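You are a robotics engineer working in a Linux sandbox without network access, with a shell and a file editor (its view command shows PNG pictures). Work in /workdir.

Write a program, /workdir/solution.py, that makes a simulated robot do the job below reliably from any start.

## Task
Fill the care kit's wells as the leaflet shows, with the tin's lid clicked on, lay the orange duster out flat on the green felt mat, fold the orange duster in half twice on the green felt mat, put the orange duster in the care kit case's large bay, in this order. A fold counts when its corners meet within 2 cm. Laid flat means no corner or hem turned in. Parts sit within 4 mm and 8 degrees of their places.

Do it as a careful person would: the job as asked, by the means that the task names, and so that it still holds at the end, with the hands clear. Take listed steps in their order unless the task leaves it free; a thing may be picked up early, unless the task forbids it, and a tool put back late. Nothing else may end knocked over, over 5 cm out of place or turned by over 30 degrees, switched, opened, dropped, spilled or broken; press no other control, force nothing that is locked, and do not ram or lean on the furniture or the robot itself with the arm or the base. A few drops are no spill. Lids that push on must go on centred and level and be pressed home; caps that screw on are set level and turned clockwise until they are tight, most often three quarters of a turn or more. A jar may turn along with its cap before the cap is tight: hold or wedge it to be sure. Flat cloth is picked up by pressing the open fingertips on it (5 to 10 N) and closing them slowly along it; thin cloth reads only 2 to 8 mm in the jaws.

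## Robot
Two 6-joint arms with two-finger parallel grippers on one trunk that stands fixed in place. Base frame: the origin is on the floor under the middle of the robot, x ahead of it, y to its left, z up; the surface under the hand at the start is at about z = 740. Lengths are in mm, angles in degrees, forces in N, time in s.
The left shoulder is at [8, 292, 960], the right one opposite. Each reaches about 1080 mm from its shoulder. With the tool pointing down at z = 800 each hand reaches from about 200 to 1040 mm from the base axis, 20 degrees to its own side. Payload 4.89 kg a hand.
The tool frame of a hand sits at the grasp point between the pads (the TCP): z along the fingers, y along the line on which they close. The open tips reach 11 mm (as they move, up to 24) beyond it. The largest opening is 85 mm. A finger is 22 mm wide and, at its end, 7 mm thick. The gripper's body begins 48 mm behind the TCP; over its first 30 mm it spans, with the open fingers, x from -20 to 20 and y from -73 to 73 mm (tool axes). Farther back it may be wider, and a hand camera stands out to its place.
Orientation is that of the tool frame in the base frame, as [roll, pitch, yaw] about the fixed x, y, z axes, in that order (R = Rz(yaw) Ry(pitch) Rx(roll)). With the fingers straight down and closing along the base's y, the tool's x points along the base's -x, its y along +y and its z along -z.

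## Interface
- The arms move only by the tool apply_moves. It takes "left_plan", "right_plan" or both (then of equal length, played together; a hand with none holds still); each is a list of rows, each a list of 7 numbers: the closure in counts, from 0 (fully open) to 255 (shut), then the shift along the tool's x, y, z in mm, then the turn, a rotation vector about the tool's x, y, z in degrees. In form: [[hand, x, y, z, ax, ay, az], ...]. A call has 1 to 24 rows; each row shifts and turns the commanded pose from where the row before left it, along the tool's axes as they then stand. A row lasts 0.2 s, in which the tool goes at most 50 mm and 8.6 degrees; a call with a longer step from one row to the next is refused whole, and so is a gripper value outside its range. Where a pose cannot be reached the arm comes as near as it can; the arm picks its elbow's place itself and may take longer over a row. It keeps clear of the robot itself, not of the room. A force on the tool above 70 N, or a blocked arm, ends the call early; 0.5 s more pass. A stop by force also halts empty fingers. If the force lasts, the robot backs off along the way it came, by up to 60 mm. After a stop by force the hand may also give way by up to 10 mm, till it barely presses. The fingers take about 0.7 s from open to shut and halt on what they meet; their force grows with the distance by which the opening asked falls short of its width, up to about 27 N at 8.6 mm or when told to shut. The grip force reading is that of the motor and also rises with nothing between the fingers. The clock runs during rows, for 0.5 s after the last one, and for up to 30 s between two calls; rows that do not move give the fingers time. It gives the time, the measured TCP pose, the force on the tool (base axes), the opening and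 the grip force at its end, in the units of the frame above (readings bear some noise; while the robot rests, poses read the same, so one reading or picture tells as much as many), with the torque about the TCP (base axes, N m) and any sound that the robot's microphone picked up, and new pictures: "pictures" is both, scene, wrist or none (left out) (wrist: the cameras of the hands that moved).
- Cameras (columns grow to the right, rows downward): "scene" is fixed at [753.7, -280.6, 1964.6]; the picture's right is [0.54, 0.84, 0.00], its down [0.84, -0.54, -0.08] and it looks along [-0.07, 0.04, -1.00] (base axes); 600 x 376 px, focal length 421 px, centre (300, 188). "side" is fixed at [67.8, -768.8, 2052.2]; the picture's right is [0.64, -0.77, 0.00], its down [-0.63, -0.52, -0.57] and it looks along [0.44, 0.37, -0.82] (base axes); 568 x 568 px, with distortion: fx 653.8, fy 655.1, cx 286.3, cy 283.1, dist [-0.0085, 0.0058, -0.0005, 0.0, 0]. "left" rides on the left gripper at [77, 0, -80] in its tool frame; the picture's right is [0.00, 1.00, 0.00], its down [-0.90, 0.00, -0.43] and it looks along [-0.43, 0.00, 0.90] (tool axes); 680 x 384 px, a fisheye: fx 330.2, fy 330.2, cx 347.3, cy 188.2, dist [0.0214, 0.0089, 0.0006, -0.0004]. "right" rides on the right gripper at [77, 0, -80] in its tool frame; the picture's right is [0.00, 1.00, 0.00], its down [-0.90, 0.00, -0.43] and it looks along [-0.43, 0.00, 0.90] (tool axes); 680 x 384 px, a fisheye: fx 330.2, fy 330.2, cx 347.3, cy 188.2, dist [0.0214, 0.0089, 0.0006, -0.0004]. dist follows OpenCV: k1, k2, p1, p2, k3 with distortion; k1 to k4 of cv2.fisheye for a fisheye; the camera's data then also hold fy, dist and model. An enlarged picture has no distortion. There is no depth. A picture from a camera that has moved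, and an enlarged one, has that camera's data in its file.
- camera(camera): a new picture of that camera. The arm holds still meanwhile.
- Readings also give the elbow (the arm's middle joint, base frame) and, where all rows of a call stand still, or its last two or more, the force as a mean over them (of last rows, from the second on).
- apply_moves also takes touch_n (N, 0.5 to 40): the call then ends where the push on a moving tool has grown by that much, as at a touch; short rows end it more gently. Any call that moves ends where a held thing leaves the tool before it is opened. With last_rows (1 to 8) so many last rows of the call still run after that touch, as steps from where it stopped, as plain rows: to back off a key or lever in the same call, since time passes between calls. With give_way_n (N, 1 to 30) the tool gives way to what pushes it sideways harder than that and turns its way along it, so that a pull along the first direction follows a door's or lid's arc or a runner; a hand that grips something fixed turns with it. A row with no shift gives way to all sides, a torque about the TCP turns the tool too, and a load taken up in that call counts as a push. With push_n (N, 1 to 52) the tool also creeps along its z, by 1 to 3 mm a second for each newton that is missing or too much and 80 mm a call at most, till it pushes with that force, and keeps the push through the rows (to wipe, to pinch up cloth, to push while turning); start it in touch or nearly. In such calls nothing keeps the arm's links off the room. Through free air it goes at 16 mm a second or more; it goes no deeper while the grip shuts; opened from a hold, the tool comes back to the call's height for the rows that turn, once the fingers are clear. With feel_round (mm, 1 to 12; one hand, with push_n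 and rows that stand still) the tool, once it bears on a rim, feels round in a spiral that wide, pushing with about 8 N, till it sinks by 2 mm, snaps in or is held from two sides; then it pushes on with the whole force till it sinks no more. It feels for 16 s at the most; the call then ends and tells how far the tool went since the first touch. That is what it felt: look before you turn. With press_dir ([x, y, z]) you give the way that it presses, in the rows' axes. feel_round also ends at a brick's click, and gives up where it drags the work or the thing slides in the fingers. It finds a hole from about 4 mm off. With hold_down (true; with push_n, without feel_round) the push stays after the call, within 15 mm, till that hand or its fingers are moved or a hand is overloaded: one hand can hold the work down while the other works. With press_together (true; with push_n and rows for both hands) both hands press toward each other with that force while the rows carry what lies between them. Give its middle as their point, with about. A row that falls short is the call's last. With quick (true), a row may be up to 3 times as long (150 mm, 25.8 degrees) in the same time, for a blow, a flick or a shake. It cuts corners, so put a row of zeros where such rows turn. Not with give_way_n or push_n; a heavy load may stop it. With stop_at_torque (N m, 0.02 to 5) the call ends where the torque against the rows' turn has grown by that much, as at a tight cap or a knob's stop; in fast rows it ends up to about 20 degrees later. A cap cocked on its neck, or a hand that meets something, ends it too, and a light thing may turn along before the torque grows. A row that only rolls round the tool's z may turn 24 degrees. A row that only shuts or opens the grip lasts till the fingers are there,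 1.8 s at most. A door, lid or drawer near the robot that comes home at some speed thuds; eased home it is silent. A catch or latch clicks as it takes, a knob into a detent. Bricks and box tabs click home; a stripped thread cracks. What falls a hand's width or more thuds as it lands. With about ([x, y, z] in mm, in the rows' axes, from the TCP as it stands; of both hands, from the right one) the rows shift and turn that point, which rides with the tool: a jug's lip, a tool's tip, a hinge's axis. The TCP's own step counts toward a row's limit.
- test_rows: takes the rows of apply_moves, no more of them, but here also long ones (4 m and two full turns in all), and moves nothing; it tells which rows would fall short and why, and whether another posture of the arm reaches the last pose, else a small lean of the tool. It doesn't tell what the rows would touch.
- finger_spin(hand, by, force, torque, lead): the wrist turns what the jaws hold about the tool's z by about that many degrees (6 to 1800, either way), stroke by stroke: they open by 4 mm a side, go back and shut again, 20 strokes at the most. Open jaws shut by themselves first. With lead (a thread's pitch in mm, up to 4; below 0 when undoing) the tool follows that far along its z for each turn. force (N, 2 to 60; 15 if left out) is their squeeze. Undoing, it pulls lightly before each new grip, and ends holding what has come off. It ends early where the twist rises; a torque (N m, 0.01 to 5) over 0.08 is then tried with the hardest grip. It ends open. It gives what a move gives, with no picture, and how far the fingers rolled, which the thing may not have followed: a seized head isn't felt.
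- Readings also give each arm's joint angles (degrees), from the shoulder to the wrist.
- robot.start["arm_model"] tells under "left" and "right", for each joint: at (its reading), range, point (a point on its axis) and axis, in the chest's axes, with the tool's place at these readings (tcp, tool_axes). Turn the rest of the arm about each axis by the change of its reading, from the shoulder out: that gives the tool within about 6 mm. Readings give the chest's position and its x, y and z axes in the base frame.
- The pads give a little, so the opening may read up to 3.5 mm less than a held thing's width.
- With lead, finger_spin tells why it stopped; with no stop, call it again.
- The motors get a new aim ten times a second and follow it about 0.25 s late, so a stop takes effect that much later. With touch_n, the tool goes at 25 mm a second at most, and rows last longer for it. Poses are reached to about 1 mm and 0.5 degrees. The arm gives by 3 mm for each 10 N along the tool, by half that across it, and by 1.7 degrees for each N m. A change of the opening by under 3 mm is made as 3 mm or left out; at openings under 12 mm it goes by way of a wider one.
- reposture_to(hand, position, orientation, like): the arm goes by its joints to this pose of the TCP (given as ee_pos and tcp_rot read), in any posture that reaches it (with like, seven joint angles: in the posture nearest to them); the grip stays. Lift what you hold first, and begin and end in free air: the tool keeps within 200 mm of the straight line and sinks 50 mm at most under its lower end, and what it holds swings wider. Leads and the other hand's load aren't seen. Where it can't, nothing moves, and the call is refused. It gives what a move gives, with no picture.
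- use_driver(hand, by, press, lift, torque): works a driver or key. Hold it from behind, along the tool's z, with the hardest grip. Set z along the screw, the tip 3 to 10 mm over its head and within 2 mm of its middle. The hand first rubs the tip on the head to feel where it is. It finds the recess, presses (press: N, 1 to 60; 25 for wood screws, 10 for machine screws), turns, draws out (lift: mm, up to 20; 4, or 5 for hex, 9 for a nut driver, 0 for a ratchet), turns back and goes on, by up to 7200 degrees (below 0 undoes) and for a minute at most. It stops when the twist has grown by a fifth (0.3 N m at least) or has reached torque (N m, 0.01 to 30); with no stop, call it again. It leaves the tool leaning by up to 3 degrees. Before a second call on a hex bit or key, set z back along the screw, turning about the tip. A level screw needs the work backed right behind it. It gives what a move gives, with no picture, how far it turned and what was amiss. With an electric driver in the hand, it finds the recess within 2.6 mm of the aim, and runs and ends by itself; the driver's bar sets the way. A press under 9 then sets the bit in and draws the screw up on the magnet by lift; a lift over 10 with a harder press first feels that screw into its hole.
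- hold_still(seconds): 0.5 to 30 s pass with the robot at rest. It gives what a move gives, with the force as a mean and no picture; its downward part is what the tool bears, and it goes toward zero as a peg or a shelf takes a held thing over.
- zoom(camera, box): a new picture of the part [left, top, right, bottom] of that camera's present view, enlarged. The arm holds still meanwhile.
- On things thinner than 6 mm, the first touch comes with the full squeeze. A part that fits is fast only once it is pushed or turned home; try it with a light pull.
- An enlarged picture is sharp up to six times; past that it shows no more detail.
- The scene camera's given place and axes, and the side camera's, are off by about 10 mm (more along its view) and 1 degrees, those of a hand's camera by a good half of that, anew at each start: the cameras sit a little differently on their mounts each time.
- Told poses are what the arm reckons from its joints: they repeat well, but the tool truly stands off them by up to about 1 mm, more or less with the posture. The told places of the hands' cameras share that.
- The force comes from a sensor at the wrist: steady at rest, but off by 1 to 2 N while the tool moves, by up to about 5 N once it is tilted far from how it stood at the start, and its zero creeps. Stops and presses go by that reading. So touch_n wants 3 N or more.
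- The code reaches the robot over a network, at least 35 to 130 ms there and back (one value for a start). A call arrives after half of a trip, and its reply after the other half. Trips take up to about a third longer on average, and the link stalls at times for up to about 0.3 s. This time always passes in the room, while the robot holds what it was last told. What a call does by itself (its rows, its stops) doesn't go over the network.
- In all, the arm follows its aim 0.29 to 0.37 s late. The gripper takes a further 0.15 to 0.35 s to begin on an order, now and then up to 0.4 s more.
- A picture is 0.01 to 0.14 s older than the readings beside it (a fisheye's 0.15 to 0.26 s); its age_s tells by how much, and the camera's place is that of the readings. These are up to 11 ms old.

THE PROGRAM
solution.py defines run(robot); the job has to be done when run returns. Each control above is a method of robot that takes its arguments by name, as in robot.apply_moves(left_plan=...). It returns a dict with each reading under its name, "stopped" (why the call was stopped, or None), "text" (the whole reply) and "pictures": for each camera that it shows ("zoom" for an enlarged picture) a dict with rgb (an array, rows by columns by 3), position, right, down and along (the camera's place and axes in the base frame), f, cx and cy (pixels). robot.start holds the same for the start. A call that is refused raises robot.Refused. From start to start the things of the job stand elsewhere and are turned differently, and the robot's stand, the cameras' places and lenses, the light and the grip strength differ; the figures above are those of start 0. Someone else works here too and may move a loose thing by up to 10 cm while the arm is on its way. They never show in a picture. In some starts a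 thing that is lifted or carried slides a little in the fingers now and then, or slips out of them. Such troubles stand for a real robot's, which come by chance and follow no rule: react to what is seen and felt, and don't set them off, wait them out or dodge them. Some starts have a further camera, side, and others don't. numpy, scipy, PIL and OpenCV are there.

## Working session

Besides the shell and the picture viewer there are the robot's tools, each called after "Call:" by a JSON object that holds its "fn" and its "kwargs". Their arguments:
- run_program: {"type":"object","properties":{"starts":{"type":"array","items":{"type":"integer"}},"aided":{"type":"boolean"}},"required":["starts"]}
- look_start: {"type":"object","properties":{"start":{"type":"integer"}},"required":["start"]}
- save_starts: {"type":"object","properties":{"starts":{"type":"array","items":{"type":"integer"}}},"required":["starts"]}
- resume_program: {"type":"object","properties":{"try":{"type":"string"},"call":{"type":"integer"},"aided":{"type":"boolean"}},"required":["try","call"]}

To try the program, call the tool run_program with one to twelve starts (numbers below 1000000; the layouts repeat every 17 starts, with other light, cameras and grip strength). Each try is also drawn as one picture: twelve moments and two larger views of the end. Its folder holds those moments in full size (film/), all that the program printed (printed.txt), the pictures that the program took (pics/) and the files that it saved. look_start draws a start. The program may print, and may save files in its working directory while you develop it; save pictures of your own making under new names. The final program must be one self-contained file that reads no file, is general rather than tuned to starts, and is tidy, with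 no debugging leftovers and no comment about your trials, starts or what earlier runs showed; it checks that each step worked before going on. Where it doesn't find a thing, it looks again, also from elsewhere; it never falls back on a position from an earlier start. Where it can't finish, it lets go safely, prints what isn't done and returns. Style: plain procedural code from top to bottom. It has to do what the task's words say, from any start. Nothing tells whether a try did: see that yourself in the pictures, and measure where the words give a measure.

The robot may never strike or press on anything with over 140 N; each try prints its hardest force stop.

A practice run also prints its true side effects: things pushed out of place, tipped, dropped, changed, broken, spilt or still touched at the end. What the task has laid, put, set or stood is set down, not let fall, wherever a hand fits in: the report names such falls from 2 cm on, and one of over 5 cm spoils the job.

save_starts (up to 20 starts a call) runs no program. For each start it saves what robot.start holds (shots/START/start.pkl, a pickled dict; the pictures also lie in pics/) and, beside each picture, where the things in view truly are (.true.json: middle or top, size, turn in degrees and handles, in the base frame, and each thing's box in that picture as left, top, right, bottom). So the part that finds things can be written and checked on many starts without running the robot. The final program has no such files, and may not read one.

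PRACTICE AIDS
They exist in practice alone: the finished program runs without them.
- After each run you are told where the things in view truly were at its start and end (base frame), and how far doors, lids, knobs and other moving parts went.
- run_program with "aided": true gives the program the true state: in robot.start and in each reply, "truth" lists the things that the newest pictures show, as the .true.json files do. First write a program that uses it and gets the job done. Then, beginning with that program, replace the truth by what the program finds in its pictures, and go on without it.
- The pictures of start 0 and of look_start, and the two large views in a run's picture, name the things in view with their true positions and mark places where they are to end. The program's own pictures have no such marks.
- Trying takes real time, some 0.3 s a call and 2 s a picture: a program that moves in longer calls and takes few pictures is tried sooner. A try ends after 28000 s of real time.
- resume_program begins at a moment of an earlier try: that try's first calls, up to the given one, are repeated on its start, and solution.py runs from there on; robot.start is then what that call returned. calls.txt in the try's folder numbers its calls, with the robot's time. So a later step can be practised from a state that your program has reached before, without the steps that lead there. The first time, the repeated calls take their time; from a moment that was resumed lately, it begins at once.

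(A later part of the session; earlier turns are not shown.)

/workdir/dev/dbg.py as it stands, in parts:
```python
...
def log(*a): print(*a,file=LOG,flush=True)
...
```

View /workdir/pics/a.png

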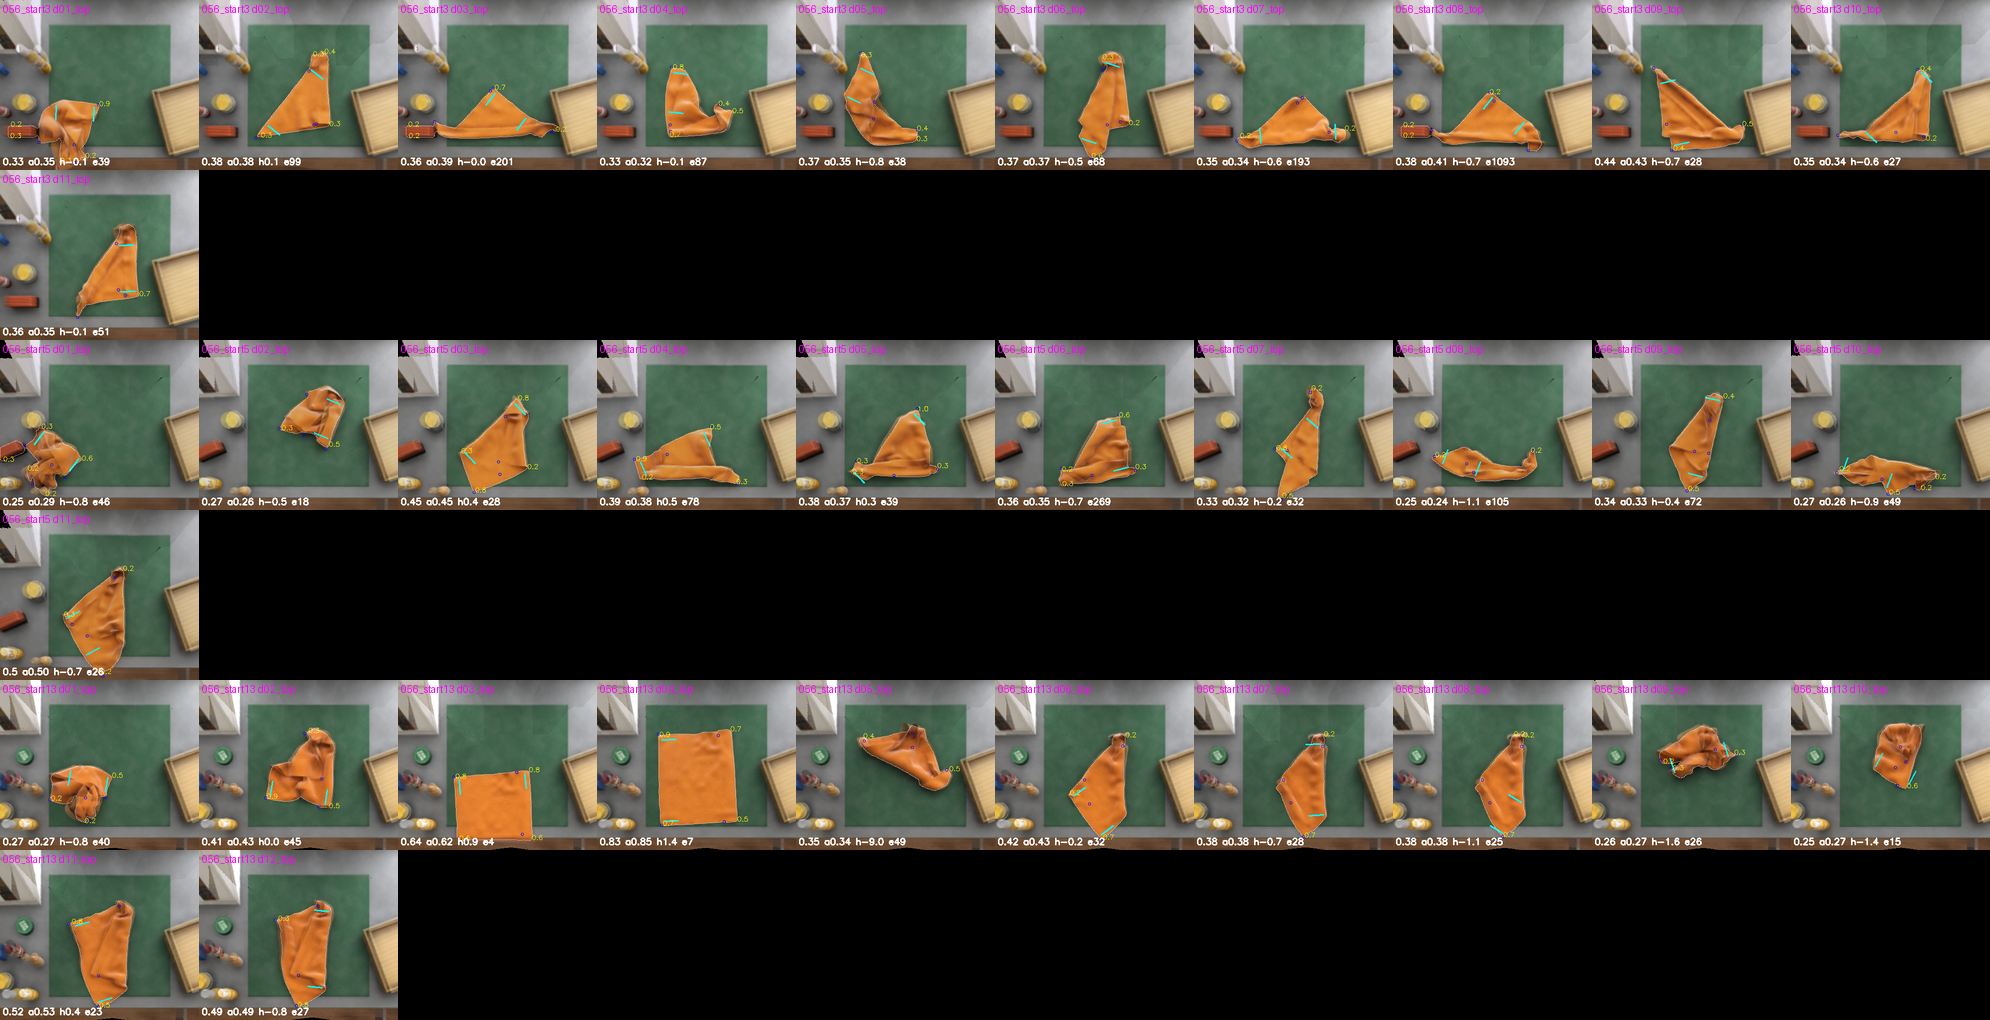

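```bash
cd /workdir; cat > dev/tr.py <<'EOF'
import re,glob,numpy as np,collections
R=[]
for f in sorted(glob.glob('runs/0[3-9]*/log.txt')+glob.glob('runs/1*/log.txt')):
    if int(f[5:8])<36: continue
    seq=[];cur=None
    for l in open(f):
        t=re.sub(r'^\[[^]]*\] ','',l)
        if t.startswith('flat?'):
            cur=dict(s=float(t.split()[1]),act='other',f=f[5:-8]); seq.append(cur)
        elif cur is None: continue
        elif t.startswith('hem '): cur['m']=float(t.split()[1])
        elif t.startswith('corner '): cur['act']='corner'; cur['cm']=float(t.split()[2])
        elif t.startswith('stretch'): p=t.split(); cur['act']='hem'; cur['span']=float(p[3]); cur['taut']=float(p[4]); cur['yaw']=float(p[1])
        elif t.startswith('BRING'): cur['bb']=1
        elif t.startswith('gathered') and cur['act']=='other': cur['act']='miss'
        elif t.startswith('measured'): cur=None
    for i,(a,b) in enumerate(zip(seq,seq[1:])):
        a['n']=b['s']; a['n2']=max(x['s'] for x in seq[i+1:i+3]); a['prev']=seq[i-1]['act'] if i else 'start'; R.append(a)
def rep(tag,rows):
    if rows: print(f"{tag:34s} n={len(rows):3d} next mean {np.mean([r['n'] for r in rows]):.2f}  P(next>.6)={np.mean([r['n']>.6 for r in rows]):.2f} P(2 steps>.6)={np.mean([r['n2']>.6 for r in rows]):.2f}")
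low=[r for r in R if r['s']<.6]
print(len(R),len(low),collections.Counter(r['act'] for r in low),'bb',sum('bb' in r for r in R))
for lo,hi in((-1,-.5),(-.5,-.1),(-.1,.3),(.3,.7),(.7,3)):
    rep(f'hem merit {lo}..{hi}',[r for r in low if r['act']=='hem' and lo<r.get('m',-9)<=hi])
for lo,hi in((90,130),(130,180),(180,220),(220,300)):
    rep(f'hem span {lo}..{hi}',[r for r in low if r['act']=='hem' and lo<r['span']<=hi])
for lo,hi in((0,150),(150,200),(200,235),(235,262),(262,400)):
    rep(f'hem taut {lo}..{hi}',[r for r in low if r['act']=='hem' and lo<r['taut']<=hi])
for lo,hi in((0,.35),(.35,.4),(.4,.45),(.45,.5),(.5,.6)):
    rep(f'hem share {lo}..{hi}',[r for r in low if r['act']=='hem' and lo<r['s']<=hi])
for p in('corner','hem','miss'):
    rep('hem after '+p,[r for r in low if r['act']=='hem' and r['prev']==p])
for p in('start','corner','hem','miss'):
    rep('corner after '+p,[r for r in low if r['act']=='corner' and r['prev']==p])
for lo,hi in((0,.35),(.35,.6),(.6,1)):
    rep(f'corner merit {lo}..{hi}',[r for r in low if r['act']=='corner' and lo<r['cm']<=hi])
for lo,hi in((.6,.7),(.7,.8),(.8,.9),(.9,.97),(.97,1.1)):
    rows=[r for r in R if lo<r['s']<=hi and r['act']=='hem']
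    print(lo,hi,sorted(round(r['n'],2) for r in rows))
EOF
python3 dev/tr.py
```

```text
266 167 Counter({'corner': 87, 'hem': 71, 'miss': 5, 'other': 4}) bb 2
hem merit -1..-0.5                 n= 14 next mean 0.54  P(next>.6)=0.36 P(2 steps>.6)=0.64
hem merit -0.5..-0.1               n= 24 next mean 0.43  P(next>.6)=0.17 P(2 steps>.6)=0.54
hem merit -0.1..0.3                n= 17 next mean 0.67  P(next>.6)=0.65 P(2 steps>.6)=0.76
hem merit 0.3..0.7                 n= 14 next mean 0.67  P(next>.6)=0.71 P(2 steps>.6)=0.71
hem merit 0.7..3                   n=  2 next mean 0.71  P(next>.6)=0.50 P(2 steps>.6)=1.00
hem span 90..130                   n= 25 next mean 0.57  P(next>.6)=0.48 P(2 steps>.6)=0.64
hem span 130..180                  n= 14 next mean 0.63  P(next>.6)=0.57 P(2 steps>.6)=0.93
hem span 180..220                  n= 16 next mean 0.55  P(next>.6)=0.44 P(2 steps>.6)=0.56
hem span 220..300                  n= 16 next mean 0.50  P(next>.6)=0.25 P(2 steps>.6)=0.56
hem taut 0..150                    n= 27 next mean 0.55  P(next>.6)=0.44 P(2 steps>.6)=0.67
hem taut 150..200                  n= 14 next mean 0.67  P(next>.6)=0.64 P(2 steps>.6)=0.86
hem taut 200..235                  n=  6 next mean 0.57  P(next>.6)=0.50 P(2 steps>.6)=0.50
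hem taut 235..262                  n= 16 next mean 0.53  P(next>.6)=0.31 P(2 steps>.6)=0.62
hem taut 262..400                  n=  8 next mean 0.47  P(next>.6)=0.25 P(2 steps>.6)=0.50
hem share 0..0.35                  n= 19 next mean 0.42  P(next>.6)=0.16 P(2 steps>.6)=0.53
hem share 0.35..0.4                n= 17 next mean 0.43  P(next>.6)=0.18 P(2 steps>.6)=0.41
hem share 0.4..0.45                n= 23 next mean 0.63  P(next>.6)=0.57 P(2 steps>.6)=0.78
hem share 0.45..0.5                n=  6 next mean 0.88  P(next>.6)=1.00 P(2 steps>.6)=1.00
hem share 0.5..0.6                 n=  6 next mean 0.81  P(next>.6)=1.00 P(2 steps>.6)=1.00
hem after corner                   n= 46 next mean 0.52  P(next>.6)=0.37 P(2 steps>.6)=0.63
hem after hem                      n= 24 next mean 0.66  P(next>.6)=0.58 P(2 steps>.6)=0.71
corner after start                 n= 43 next mean 0.37  P(next>.6)=0.05 P(2 steps>.6)=0.33
corner after corner                n= 26 next mean 0.37  P(next>.6)=0.04 P(2 steps>.6)=0.27
corner after hem                   n=  9 next mean 0.43  P(next>.6)=0.22 P(2 steps>.6)=0.33
corner after miss                  n=  7 next mean 0.35  P(next>.6)=0.00 P(2 steps>.6)=0.00
corner merit 0..0.35               n= 28 next mean 0.34  P(next>.6)=0.00 P(2 steps>.6)=0.21
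corner merit 0.35..0.6             n= 36 next mean 0.39  P(next>.6)=0.06 P(2 steps>.6)=0.31
corner merit 0.6..1                n= 23 next mean 0.39  P(next>.6)=0.13 P(2 steps>.6)=0.30
0.6 0.7 [0.62, 0.68, 0.69, 0.7, 0.72, 0.75, 0.75, 0.85, 0.9, 0.93, 0.93, 0.94, 0.96, 1.01, 1.01, 1.01, 1.02]
0.7 0.8 [0.65, 0.68, 0.68, 0.69, 0.71, 0.78, 0.8, 0.83, 0.87, 0.9, 0.93, 1.02, 1.02, 1.03, 1.03, 1.03, 1.04]
0.8 0.9 [0.75, 0.88, 0.98, 0.98, 0.99, 1.0, 1.02, 1.02, 1.02, 1.02, 1.03, 1.03, 1.03, 1.03, 1.03, 1.03, 1.03]
0.9 0.97 [0.76, 0.84, 0.87, 0.93, 1.01, 1.02, 1.03, 1.03]
0.97 1.1 [0.84, 0.99, 1.0, 1.02, 1.02, 1.04]
```

```bash
cd /workdir; ls; ls dev; wc -l dev/p*.py; cat dev/build.sh; cat dev/p1_motion.py
```

```text
__pycache__
dev
pics
runs
shots
solution.py
start0
__pycache__
basic.py
brief
build.sh
c1.py
cal11.pkl
cal12.pkl
cal13.pkl
cal14.pkl
cal17.pkl
cal2.pkl
cal24.pkl
cal3.pkl
cal4.pkl
cal5.pkl
cal8.pkl
cal9.pkl
dbg.py
e1.py
e2.py
f1.py
fl.py
last
lg
mock.py
mont.py
off.py
old
p1_motion.py
p2_camera.py
p3_mat.py
p4_parts.py
p5_kit.py
p6_cloth.py
p7_flat.py
p8_fold.py
p9_main.py
redo.py
rows.py
s1.py
tr.py
var
x1.py
x10.py
x11.py
x2.py
x3.py
x4.py
x5.py
x6.py
x7.py
x8.py
x9.py
xc.py
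y1.py
y2.py
y3.py
y4.py
y5.py
y6.py
y7.py
y8.py
y9.py
z1.py
z2.py
z3.py
z4.py
z5.py
z6.py
z7.py
z8.py
z9.py
  214 dev/p1_motion.py
  119 dev/p2_camera.py
  155 dev/p3_mat.py
  213 dev/p4_parts.py
  500 dev/p5_kit.py
  179 dev/p6_cloth.py
  318 dev/p7_flat.py
  143 dev/p8_fold.py
   14 dev/p9_main.py
 1855 total
#!/bin/bash
# usage: build.sh main.py [more]  -> solution.py with debug helpers
cd /workdir/dev
cat p[0-9]*.py dbg.py "$@" > ../solution.py
python3 -m py_compile ../solution.py
import itertools

import cv2
import numpy as np
from scipy import ndimage
from scipy.optimize import least_squares
from scipy.spatial import cKDTree
from scipy.spatial.transform import Rotation

HANDS = ("left", "right")
UP = np.array([0.0, 0.0, 1.0])
ARM_LENGTH, WRIST_ASIDE, WRIST_AHEAD, TOOL_LENGTH = 817.0, 134.0, 100.0, 242.0
W = {}  # what the program knows: the robot, its last reply, the commanded poses, the things found


class Unfinished(Exception):
    """A step that can't be done."""


# ---------------------------------------------------------------- geometry

def vec(*values):
    return np.array(values, float)


def at_height(point, z):
    return vec(point[0], point[1], z)


def unit(v):
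    return v / max(np.linalg.norm(v), 1e-9)


def heading(angle):
    return vec(np.cos(np.radians(angle)), np.sin(np.radians(angle)), 0)


def bearing(v):
    return float(np.degrees(np.arctan2(v[1], v[0])))


def wrap(angle, period=360.0):
    return (angle + period / 2) % period - period / 2


def spin(axis, angle):
    return Rotation.from_rotvec(np.radians(angle) * np.asarray(axis, float)).as_matrix()


def down(yaw, pitch=0.0):
    """Tool axes: fingers down, closing across the heading yaw, tips swung toward it by pitch."""
    return spin(UP, yaw) @ np.diag([-1.0, 1.0, -1.0]) @ spin((0, 1, 0), -pitch)


def angle_between(a, b):
    return float(np.degrees(Rotation.from_matrix(a.T @ b).magnitude()))


# ---------------------------------------------------------------- arms

def other(hand):
    return HANDS[hand == "left"]


def pose(hand):
    reply = W["reply"]
    rot = Rotation.from_euler("xyz", reply[hand + "_tcp_rot"], degrees=True)
    return np.array(reply[hand + "_ee_pos"], float), rot.as_matrix()


def gap(hand):
    return W["reply"][hand + "_finger_gap"]


def force(hand):
    return np.array(W["reply"][hand + "_ft_force"], float)


def joints(hand):
    return np.array(W["reply"][hand + "_joint angles"], float)


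def counts(opening):
    return float(np.interp(opening, [0, 4, 18.5, 32.4, 45.2, 58.4, 72.4, 85], [255, 241, 200, 160, 120, 80, 40, 0]))


def tip_length(opening):
    """How far the fingertips reach beyond the TCP at this opening."""
    return float(np.interp(opening, [18, 32, 45, 58, 72, 85], [24, 23.1, 21.5, 19, 15.2, 10.6]))


def azimuth(hand, wrist):
    """Heading of the arm's plane when its wrist is at this place."""
    out = wrist - W["base"][hand]
    aside = np.degrees(np.arcsin(min(1.0, WRIST_ASIDE / np.hypot(out[0], out[1]))))
    return bearing(out) + (aside if hand == "left" else -aside)


def slack(hand, point, axes):
    """By how many mm the arm could stretch farther than this pose needs."""
    wrist = point - TOOL_LENGTH * axes[:, 2]
    ahead = heading(azimuth(hand, wrist))
    out = wrist - WRIST_AHEAD * unit(np.cross(axes[:, 2], np.cross(UP, ahead))) - W["base"][hand]
    return ARM_LENGTH - np.hypot(out @ ahead, out[2])


def leant(hand, point, axes, spare=14):
    """These tool axes, leant outward as far as the arm needs to get to this point."""
    across = np.cross(heading(azimuth(hand, point)), UP)
    for lean in np.arange(0, 61, 1.0):
        if slack(hand, point, spin(across, lean) @ axes) > spare:
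            break
    return spin(across, lean) @ axes


def reaching(hand, point, yaw, pitch=0.0):
    return leant(hand, point, down(yaw, pitch))


def lean_of(axes):
    return float(np.degrees(np.arccos(np.clip(-axes[2, 2], -1, 1))))


def yaw_and_lean(hand, point, axes):
    """Splits tool axes into a yaw within the wrist's range and a lean (rotation vector)."""
    lean = unit(np.cross(-UP, axes[:, 2])) * lean_of(axes)
    level = Rotation.from_rotvec(-lean, degrees=True).as_matrix() @ axes
    middle = azimuth(hand, point - TOOL_LENGTH * axes[:, 2])
    return middle + wrap(bearing(-level[:, 0]) - middle), lean


def yaw_of(hand):
    return yaw_and_lean(hand, *W["aim"][hand])[0]


def begin(robot):
    W.update(robot=robot, reply=robot.start, mount={}, gain={}, case=np.zeros(4), filled=[], parts={}, clicks=0, tin=0.0, duster=np.zeros((0, 3)))
    W["in the way"], W["duster moves"] = np.zeros((0, 3)), 0
    chest = np.array(robot.start["chest position"], float)
    W["base"] = {hand: chest + robot.start["arm_model"][hand]["point"][0] for hand in HANDS}
    W["aim"] = {hand: pose(hand) for hand in HANDS}
    W["grip"] = {hand: 0.0 if gap(hand) > 30 else 255.0 for hand in HANDS}


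def play(paths, within=6.0, **options):
    """Sends each hand through its list of poses, one row apiece. Returns why it stopped, or None.

    A hand that ends farther than within from its pose has fallen short."""
    while next(iter(paths.values())):
        plans = {}
        for hand, path in paths.items():
            rows = []
            for point, axes in path[:24]:
                was_point, was_axes = W["aim"][hand]
                turn = Rotation.from_matrix(was_axes.T @ axes).as_rotvec(degrees=True)
                rows.append([W["grip"][hand], *(was_axes.T @ (point - was_point)).tolist(), *turn.tolist()])
                W["aim"][hand] = (point, axes)
            plans[hand + "_plan"] = rows
        W["reply"] = W["robot"].apply_moves(**plans, **options)
        stopped, done = W["reply"]["stopped"], 24
        W["clicks"] += any("heard" in line and ("snap" in line or "click" in line) for line in W["reply"]["text"].splitlines())
        for hand, path in paths.items():
            (point, axes), (aim_point, aim_axes) = pose(hand), W["aim"][hand]
            miss, tilt = np.linalg.norm(point - aim_point), angle_between(axes, aim_axes)
            if stopped or "push_n" in options or "give_way_n" in options:
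                W["aim"][hand] = (point, axes)
            elif miss > 6 or tilt > 3:
                note("SHORT", hand, point - W["mat"], point - aim_point, tilt, [l for l in W["reply"]["text"].splitlines() if "short" in l][:3])
                W["aim"][hand], done = (point, axes), 23 if len(path) > 24 else 24
                stopped = "fell short" if miss > within or tilt > min(within / 2, 8) else None
        if stopped:
            return stopped
        paths = {hand: path[done:] for hand, path in paths.items()}
    return None


def glide(ways, step=48.0, turn=8.3, rest=0, **options):
    """Moves the hands together through their waypoints, in rows of at most step mm and turn degrees."""
    paths = {hand: [] for hand in ways}
    last = {hand: W["aim"][hand] for hand in ways}
    for leg in range(len(next(iter(ways.values())))):
        legs, rows = {}, 1
        for hand in ways:
            (p0, r0), (p1, r1) = last[hand], ways[hand][leg]
            (yaw0, lean0), (yaw1, lean1) = yaw_and_lean(hand, p0, r0), yaw_and_lean(hand, p1, r1)
            legs[hand] = (p0, p1 - p0, yaw0, yaw1 - yaw0, lean0, lean1 - lean0)
            swing = np.linalg.norm(lean1 - lean0)
            tilted = np.sin(np.radians(max(np.linalg.norm(lean0), np.linalg.norm(lean1))))
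            swing = np.hypot(swing, abs(yaw1 - yaw0) + swing * tilted)
            rows = max(rows, int(np.ceil(max(np.linalg.norm(p1 - p0) / step, swing / turn))))
            last[hand] = (p1, r1)
        for hand, (point, travel, yaw, roll, lean, swing) in legs.items():
            for share in np.arange(1, rows + 1) / rows:
                leaning = Rotation.from_rotvec(lean + share * swing, degrees=True).as_matrix()
                paths[hand].append((point + share * travel, leaning @ down(yaw + share * roll)))
    return play({hand: paths[hand] + [last[hand]] * rest for hand in ways}, **options)


def move(hand, point, axes=None, **options):
    return glide({hand: [(np.array(point, float), W["aim"][hand][1] if axes is None else axes)]}, **options)


def shift(hand, by, **options):
    return move(hand, W["aim"][hand][0] + by, **options)


def go(hand, point, yaw=None, pitch=0.0, **options):
    return move(hand, point, reaching(hand, point, yaw_of(hand) if yaw is None else yaw, pitch), **options)


def set_jaws(hand, opening, rows=1):
    W["grip"][hand] = counts(opening)
    play({hand: [W["aim"][hand]] * rows})
    return gap(hand)
```

```bash
cd /workdir; cat dev/p6_cloth.py; cat dev/p8_fold.py
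```

```text
# ---------------------------------------------------------------- handling the duster

def pinch_pose(hand, spot, yaw, wanted=0, opening=45):
    """The pose with both fingertips on this spot, pitched as wanted or as the arm needs; None where it can't reach."""
    for pitch in sorted(range(-40, 29, 2), key=lambda pitch: abs(pitch - wanted)):
        axes = down(yaw, pitch)
        tips = at_height(spot, MAT_TOP + 2 + 11 * abs(np.sin(np.radians(pitch)))) + np.clip(pitch / 2, -6, 6) * heading(yaw)
        point = tips - tip_length(opening) * axes[:, 2]
        if slack(hand, point + 30 * UP, axes) > 12:
            return (point, axes, pitch) if clearance(tips, axes, opening, W["in the way"]) > 4 else None
    return None


def tips_on(spot, axes, opening, up):
    """The pose with the fingertips, this far apart, so many mm over a spot of the mat."""
    return at_height(spot, MAT_TOP + up + 11 * abs(axes[2, 0])) - tip_length(opening) * axes[:, 2], axes


def work_jaws(openings, anchor=None, delay=0, **options):
    """Takes each hand's jaws through its openings. The finger that lies toward the anchor stays where it is.

    With delay, the arm waits so many rows for the fingers, and sinks as their tips draw back."""
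    plans = {}
    for hand, gaps in openings.items():
        toward = 0 if anchor is None else np.sign(anchor @ W["aim"][hand][1][:, 1])
        late = [gaps[0]] * delay + list(gaps)
        plans[hand + "_plan"] = [[counts(opening), 0, float(toward * (was - now) / 2), bool(delay) * (tip_length(was) - tip_length(now)), 0, 0, 0]
                                 for opening, was, now in zip(gaps[1:], late, late[1:])]
    W["reply"] = W["robot"].apply_moves(**plans, **options)
    for hand, gaps in openings.items():
        W["grip"][hand], W["aim"][hand] = counts(gaps[-1]), pose(hand)


def lift(hands, by, **options):
    points = {hand: W["aim"][hand][0] + by * UP for hand in hands}
    glide({hand: [(point, leant(hand, point, W["aim"][hand][1], 6))] for hand, point in points.items()}, **options)
    W["aim"].update({hand: pose(hand) for hand in hands})


def half_way_round(poses):
    """Poses on the way to these that keep the two hands well apart while the line between them turns."""
    now, then = (np.array([source[hand][0] for hand in HANDS]) for source in (W["aim"], poses))
    line = heading(bearing(now[0] - now[1]) + wrap(bearing(then[0] - then[1]) - bearing(now[0] - now[1])) / 2)
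    apart = max(290, np.linalg.norm(now[0] - now[1] + then[0] - then[1]) / 2)
    points = {hand: (now + then).mean(0) / 2 + SIDE[hand] * line * apart / 2 for hand in HANDS}
    return {hand: (point, reaching(hand, point, (yaw_of(hand) + yaw_and_lean(hand, *poses[hand])[0]) / 2))
            for hand, point in points.items()}


def hover(poses):
    """Brings the hands just over these poses. Tells whether they got there."""
    ways = {}
    for hand, (point, axes) in poses.items():
        away = point - poses.get(other(hand), (point,))[0]
        spread = unit(away) * np.clip(300 - np.linalg.norm(away), 0, 70) * (1 - unit(away)[0]) / 2
        ways[hand] = [(point + by, leant(hand, point + by, axes, spare))
                      for by, spare in ((spread + 125 * UP, 14), (40 * UP, 6), (12 * UP, 6))]
    if len(ways) > 1:
        first = half_way_round({hand: way[0] for hand, way in ways.items()})
        ways = {hand: [first[hand], *way] for hand, way in ways.items()}
    return not glide(ways, step=40, within=10)


def touch_down(hands):
    for hand in hands:
        shift(hand, -24 * UP, step=4, touch_n=4)


def gather(openings, anchor, newtons):
    """Presses the open fingertips on the cloth and closes them slowly along it. Tells whether each hand has some."""
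    touch_down(openings)
    note("down", *[(W["reply"][hand + "_torque"], force(hand), pose(hand)[0][2].round(1)) for hand in openings])
    for _ in range(3):
        widest = max(openings.values())
        closing = (widest, widest, *np.arange(widest, 11, -6), 0, 0, 0, 0)
        work_jaws({hand: np.minimum(closing, opening) for hand, opening in openings.items()}, anchor, push_n=newtons)
        if not W["reply"]["stopped"]:
            break
        note("gather stopped")
        openings = {hand: gap(hand) for hand in openings}
    note("gathered", *[(hand, (pose(hand)[0] - W["mat"]).round().tolist(), round(lean_of(pose(hand)[1]))) for hand in openings])
    lift(openings, 10, step=4)
    return all(gap(hand) > 0.7 for hand in openings)


def pinch(grips, anchor=None, opening=45):
    """Pinches up the cloth's top layer, at a spot, yaw and pitch for each hand. Tells whether each hand has cloth."""
    W["grip"].update({hand: counts(opening) for hand in grips})
    poses = {hand: pinch_pose(hand, *grip, opening)[:2] for hand, grip in grips.items()}
    return hover(poses) and gather(dict.fromkeys(grips, opening), anchor, 7)


def catch(grips, outward, roll):
    """Takes all the layers at an edge, with a point on it, tool axes and an opening for each hand.

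    The inner finger pins the layers, and the outer one, rolled down onto the mat, sweeps their edge up against it."""
    poses = {}
    for hand, (edge, axes, opening) in grips.items():
        W["grip"][hand] = counts(opening)
        poses[hand] = tips_on(edge - (opening / 2 - 5) * outward, spin(np.cross(UP, outward), roll) @ axes, opening, 3)
    return hover(poses) and gather({hand: grip[2] for hand, grip in grips.items()}, -outward, 12)


def stroke(hands, outward, length):
    """Pins the cloth with the inner fingertip, and strokes it outward with the other one."""
    touch_down(hands)
    gaps = (12, 12, 12, *np.linspace(18, length, 12), length, length)
    work_jaws(dict.fromkeys(hands, gaps), -outward, 1, push_n=6)


def let_go(hands, opening=45):
    """Opens the jaws and draws the hands back off the cloth."""
    work_jaws(dict.fromkeys(hands, np.linspace(0, opening, 4)))
    ways = {}
    for hand in hands:
        point, axes = W["aim"][hand]
        ways[hand] = [(point - 30 * axes[:, 2] + up * UP, axes) for up in (0, 40)]
    glide(ways, step=20)
    W["aim"].update({hand: pose(hand) for hand in hands})


def pair_of_hands():
    """The point between the two hands and how far apart they are."""
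    left, right = (pose(hand)[0] for hand in HANDS)
    return (left + right) / 2, np.linalg.norm((left - right)[:2])


def link_hands(yaw):
    """Notes how the hands stand in a pair across the heading yaw, so that they can be moved as one."""
    middle = pair_of_hands()[0]
    W["pair"] = vec(*middle, yaw, 0)
    W["link"] = {hand: (spin(UP, -yaw) @ (pose(hand)[0] - middle), spin(UP, -yaw) @ pose(hand)[1]) for hand in HANDS}
    return middle


def pair_pose(hand, middle, yaw, tilt):
    """A hand's pose in the pair when that stands across the heading yaw, the fingertips swung toward it by tilt."""
    turn = spin(heading(yaw + 90), -tilt) @ spin(UP, yaw)
    return middle + turn @ W["link"][hand][0], turn @ W["link"][hand][1]


def together(ways, **options):
    """Moves the pair of hands with its middle through the ways: a point, a yaw and a tilt each."""
    poses = {hand: [] for hand in HANDS}
    for middle, yaw, tilt in ways:
        last, W["pair"] = W["pair"], vec(*middle, yaw, tilt)
        for way, hand in itertools.product(np.linspace(last, W["pair"], 2 + int(abs(yaw - last[3]) / 16))[1:], HANDS):
            point, axes = pair_pose(hand, way[:3], *way[3:])
            poses[hand].append((point, leant(hand, point, axes)))
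    return glide(poses, within=25, **options)


def sweep(hand, points, yaw, pitch=0.0, **options):
    return glide({hand: [(point, reaching(hand, point, yaw, pitch)) for point in points]}, within=25, **options)


def move_duster_aside():
    """Peels the heap off the parts that it may cover, and lays it on the mat's far right quarter."""
    heap, W["in the way"] = W["duster"], obstacles()
    outside = heap[~on_mat(heap, -10)]
    covered = (outside if len(outside) > 30 else heap).mean(0)
    inset = MAT_HALF - np.abs(heap - W["mat"])[:, :2].max(1)
    depth = np.array([np.sum(np.linalg.norm(heap - cell, axis=1) < 22) for cell in heap]) / 95
    merit = np.minimum(inset, 75) + 150 * np.minimum(depth, 0.95) - 0.3 * np.linalg.norm(heap - covered, axis=1)
    for spot in heap[np.argsort(-merit)]:
        yaws = azimuth("right", spot) + vec(0, 30, -30, 60, -60, 90)
        yaws = [yaw for yaw in yaws if pinch_pose("right", spot, yaw, 0, 62)]
        if yaws:
            break
    else:
        return
    park("left", spot)
    pinch({"right": (spot, yaws[0], 0)}, opening=50)
    sweep("right", [at_height(spot, 800), at_height(covered, 880), at_height(covered, 1090)], yaws[0], step=20)
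    sweep("right", [beside_mat(-110, -40, 1090), beside_mat(-60, -40, 930), beside_mat(110, -40, 790)], yaws[0], step=35)
    set_jaws("right", 50)
    rise("right")


# ---------------------------------------------------------------- folding the duster and putting it away

def side_toward(corners, course):
    """The middle of the side that faces this heading, its outward direction, and the middle of the side across from it."""
    middles = (corners + np.roll(corners, -1, 0)) / 2
    side = np.argmax(middles @ heading(course))
    return middles[side], unit(np.cross(corners[(side + 1) % 4] - corners[side], UP)), middles[side - 2]


def fold_first(corners):
    """Lifts the duster by its middle line, and draws the two hanging halves down onto the mat, the fold toward the robot."""
    for course in (90, 130, 50):
        left, _, right = side_toward(corners, course)
        yaw = bearing(left - right) - 90
        grips = pair_grips([left - 14 * heading(yaw + 90), right + 14 * heading(yaw + 90)], yaw)
        if grips:
            break
    if not grips or not pinch(grips):
        return let_go(HANDS)
    middle, fold = link_hands(yaw), beside_mat(max(-152, 455 - W["mat"][0]), 42, 0)
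    ways = [(at_height(fold + (back, 0, 0), z), 0, tilt)
            for back, z, tilt in ((255, 915, 20), (245, 900, 20), (170, 872, 22), (70, 803, 33), (25, 778, 35), (0, 773, 35))]
    if (together([(at_height(middle, 800), yaw, 0), (at_height(middle, 915), yaw, 0), ways[0]], step=20, turn=6, rest=4)
            or together(ways[1:], step=15, rest=1)):
        return bring_back(HANDS)
    let_go(HANDS, 20)


def fold_second(corners):
    """Turns the doubled duster's right end over onto its left one, the right hand at the hems and the left at the fold."""
    end, outward, goal = side_toward(corners, -90)
    course, hemward = unit(goal - end), side_toward(corners, 0)[1]
    axes = {"left": down(bearing(hemward), 28), "right": down(bearing(-hemward), 2)}
    edge = {"left": end - 45 * hemward, "right": end + 53 * hemward}
    if not catch({hand: (edge[hand], axes[hand], opening) for hand, opening in zip(HANDS, (24, OPEN2))}, outward, 1.7):
        return let_go(HANDS)
    note("caught", big("right")); cl()
    length = np.linalg.norm(goal - end)
    held = {hand: (pose(hand)[0] + tip_length(0) * pose(hand)[1][:, 2] - edge[hand]) @ course for hand in HANDS}
    log("held", held)

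    def stage(hand, along, up, roll=0):
        turned = spin(np.cross(UP, course), roll) @ axes[hand]
        point, _ = tips_on(edge[hand] + along * course + 2 * along / length * hemward, turned, 0, up)
        return point, leant(hand, point, turned)

    arcs = {hand: [stage(hand, length / 2 + ahead * (length / 2 - held[hand] - 6), 8 + up * (length / 2 - held[hand]))
                   for ahead, up in ((-0.6, 0.5), (0, 0.8), (0.5, 0.6))] + [stage(hand, length - held[hand] - SHORT, HIGH, -TILT)] for hand in HANDS}
    if glide(arcs, step=12, rest=2):
        return bring_back(HANDS)
    note("laid", big("right")); cl()
    work_jaws(dict.fromkeys(HANDS, (0, 20, 40, 50, 50)), -course)
    note("opened", big("right")); cl()
    glide({hand: [stage(hand, length - held[hand] + 25, HIGH - 6, -TILT), stage(hand, length - held[hand] + 35, 60, -TILT)] for hand in HANDS}, step=12)
    note("stroked", big("right")); cl()
    lift(HANDS, 70, step=25)


def put_in_bay(corners):
    """Takes the folded duster by an edge, and draws it over the case's rim into the large bay."""
    edge, outward, _ = side_toward(corners, EDGE)
    bay = case_point(*BAY[:2], FLOOR)
    course = min(W["case"][3] + vec(0, 180), key=lambda course: heading(course) @ (bay - W["base"]["right"]))
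    last = nearest_yaw("right", bay, W["case"][3] - 90, 360)
    last = last if abs(last - azimuth("right", bay)) < 155 else nearest_yaw("right", bay, last)
    first = nearest_yaw("right", edge, bearing(outward) + 90 * FLIP * np.sign(heading(course) @ heading(last + 90)), 360)
    pitch = (pinch_pose("right", edge, first) or (0, 0, 0))[2]

    def stage(tips, yaw, tilt=0):
        axes = leant("right", tips + tip_length(0) * UP, spin(heading(course + 90), tilt) @ down(yaw))
        return tips - tip_length(0) * axes[:, 2], axes

    def lay(*ways):
        return {"right": [stage(bay + ahead * heading(course) + up * UP, last, tilt) for ahead, up, tilt in ways]}

    park("left")
    if not catch({"right": (edge, down(first, pitch), OPEN)}, outward, 2.5):
        return let_go(["right"], 40)
    note("edge caught", big("right"), "inner finger leads", heading(course) @ spin(UP, last - first) @ -outward); cl()
    peel = [stage(edge - inward * outward + up * UP, first) for inward, up in ((55, 45), (115, 105), (115, 220))]
    if glide({"right": peel}, step=15) or glide(lay((-135, 220, 10), (-135, 125, 15)), step=25, rest=3):
        return bring_back(["right"])
    note("over bay", big("right")); cl()
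    glide(lay((-128, 110, 15), (-65, 98, 18), (-10, 62, 25), (25, 32, 30), (42, 17, 30)), step=12, rest=1)
    note("in bay", big("right")); cl()
    let_go(["right"], 20)


def duster_at_case():
    """The level cells in and about the large bay that the duster covers."""
    bay = case_point(*BAY[:2], FLOOR + 8)
    rise("right", 960)
    W["grip"]["right"] = 0.0
    pictures = [look("right", at_height(bay, 960), azimuth("right", bay) + turn) for turn in (-40, 40)]
    cells = grid(bay, 210, 3.0)
    orange = top_view(pictures, cells, lambda picture: evidence(picture, "duster") > 0)[0] > 0.6
    labels, count = ndimage.label(ndimage.binary_opening(orange, iterations=2))
    sizes = np.bincount(labels[in_case(cells)], minlength=count + 1)[1:]
    note("bay", pictures[0], sizes); note("bay", pictures[1]); cl("end")
    return cells[ndimage.binary_fill_holes(labels == 1 + sizes.argmax())] if sizes.max(initial=0) > 200 else cells[0, :0]


def lies_in_bay(covered):
    """Whether these are the cells under the folded duster, spread out and wholly within the bay's walls."""
    local = ((covered - W["case"][:3]) @ spin(UP, W["case"][3]))[:, :2] - BAY[:2]
    note("in bay?", local.min(0) + BAY[2:], BAY[2:] - local.max(0), len(covered) * 9 / 136 ** 2)
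    return (np.abs(local) < vec(*BAY[2:]) + 6).all() and 0.75 < len(covered) * 9 / 136 ** 2 < 1.3


def take_back(covered, attempt):
    """Brings a duster that has come down badly in or about the case back to the mat."""
    spots = covered[np.argsort(np.linalg.norm(covered - covered.mean(0) - 20 * heading(120 * attempt), axis=1))]
    for spot, turn in itertools.product(spots[:len(spots) // 2], (0, 90)):
        yaw = nearest_yaw("right", spot, W["case"][3] + turn)
        if grounded(spot)[2] < TABLE + FLOOR + 4 and pinch_pose("right", spot, yaw):
            return bring_back(["right"]) if pinch({"right": (spot, yaw, 0)}) else let_go(["right"])


def fold_and_stow():
    """Lays the duster flat, folds it twice and puts it away. What comes out badly is opened and done again."""
    for _ in range(TRIES):
        fold_first(lay_flat())
        corners, sides, astray = measure_duster()
        if astray > 11 or sides[0] < 128 or sides[1] > 146 or sides[2] < 260 or sides[3] > 286:
            continue
        fold_second(corners)
        rise("right")
        if not fit_case(look_into_case(0)):
            find_case()
        corners, sides, astray = measure_duster()
        if astray > 40 or sides[0] < 110 or sides[3] > 165:
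            continue
        put_in_bay(corners)
        covered = duster_at_case()
        if len(covered) and lies_in_bay(covered):
            return
        for attempt in range(BACKS):
            if len(covered):
                take_back(covered, attempt)
                covered = duster_at_case()
    raise Unfinished("the duster doesn't get folded and put away")
```

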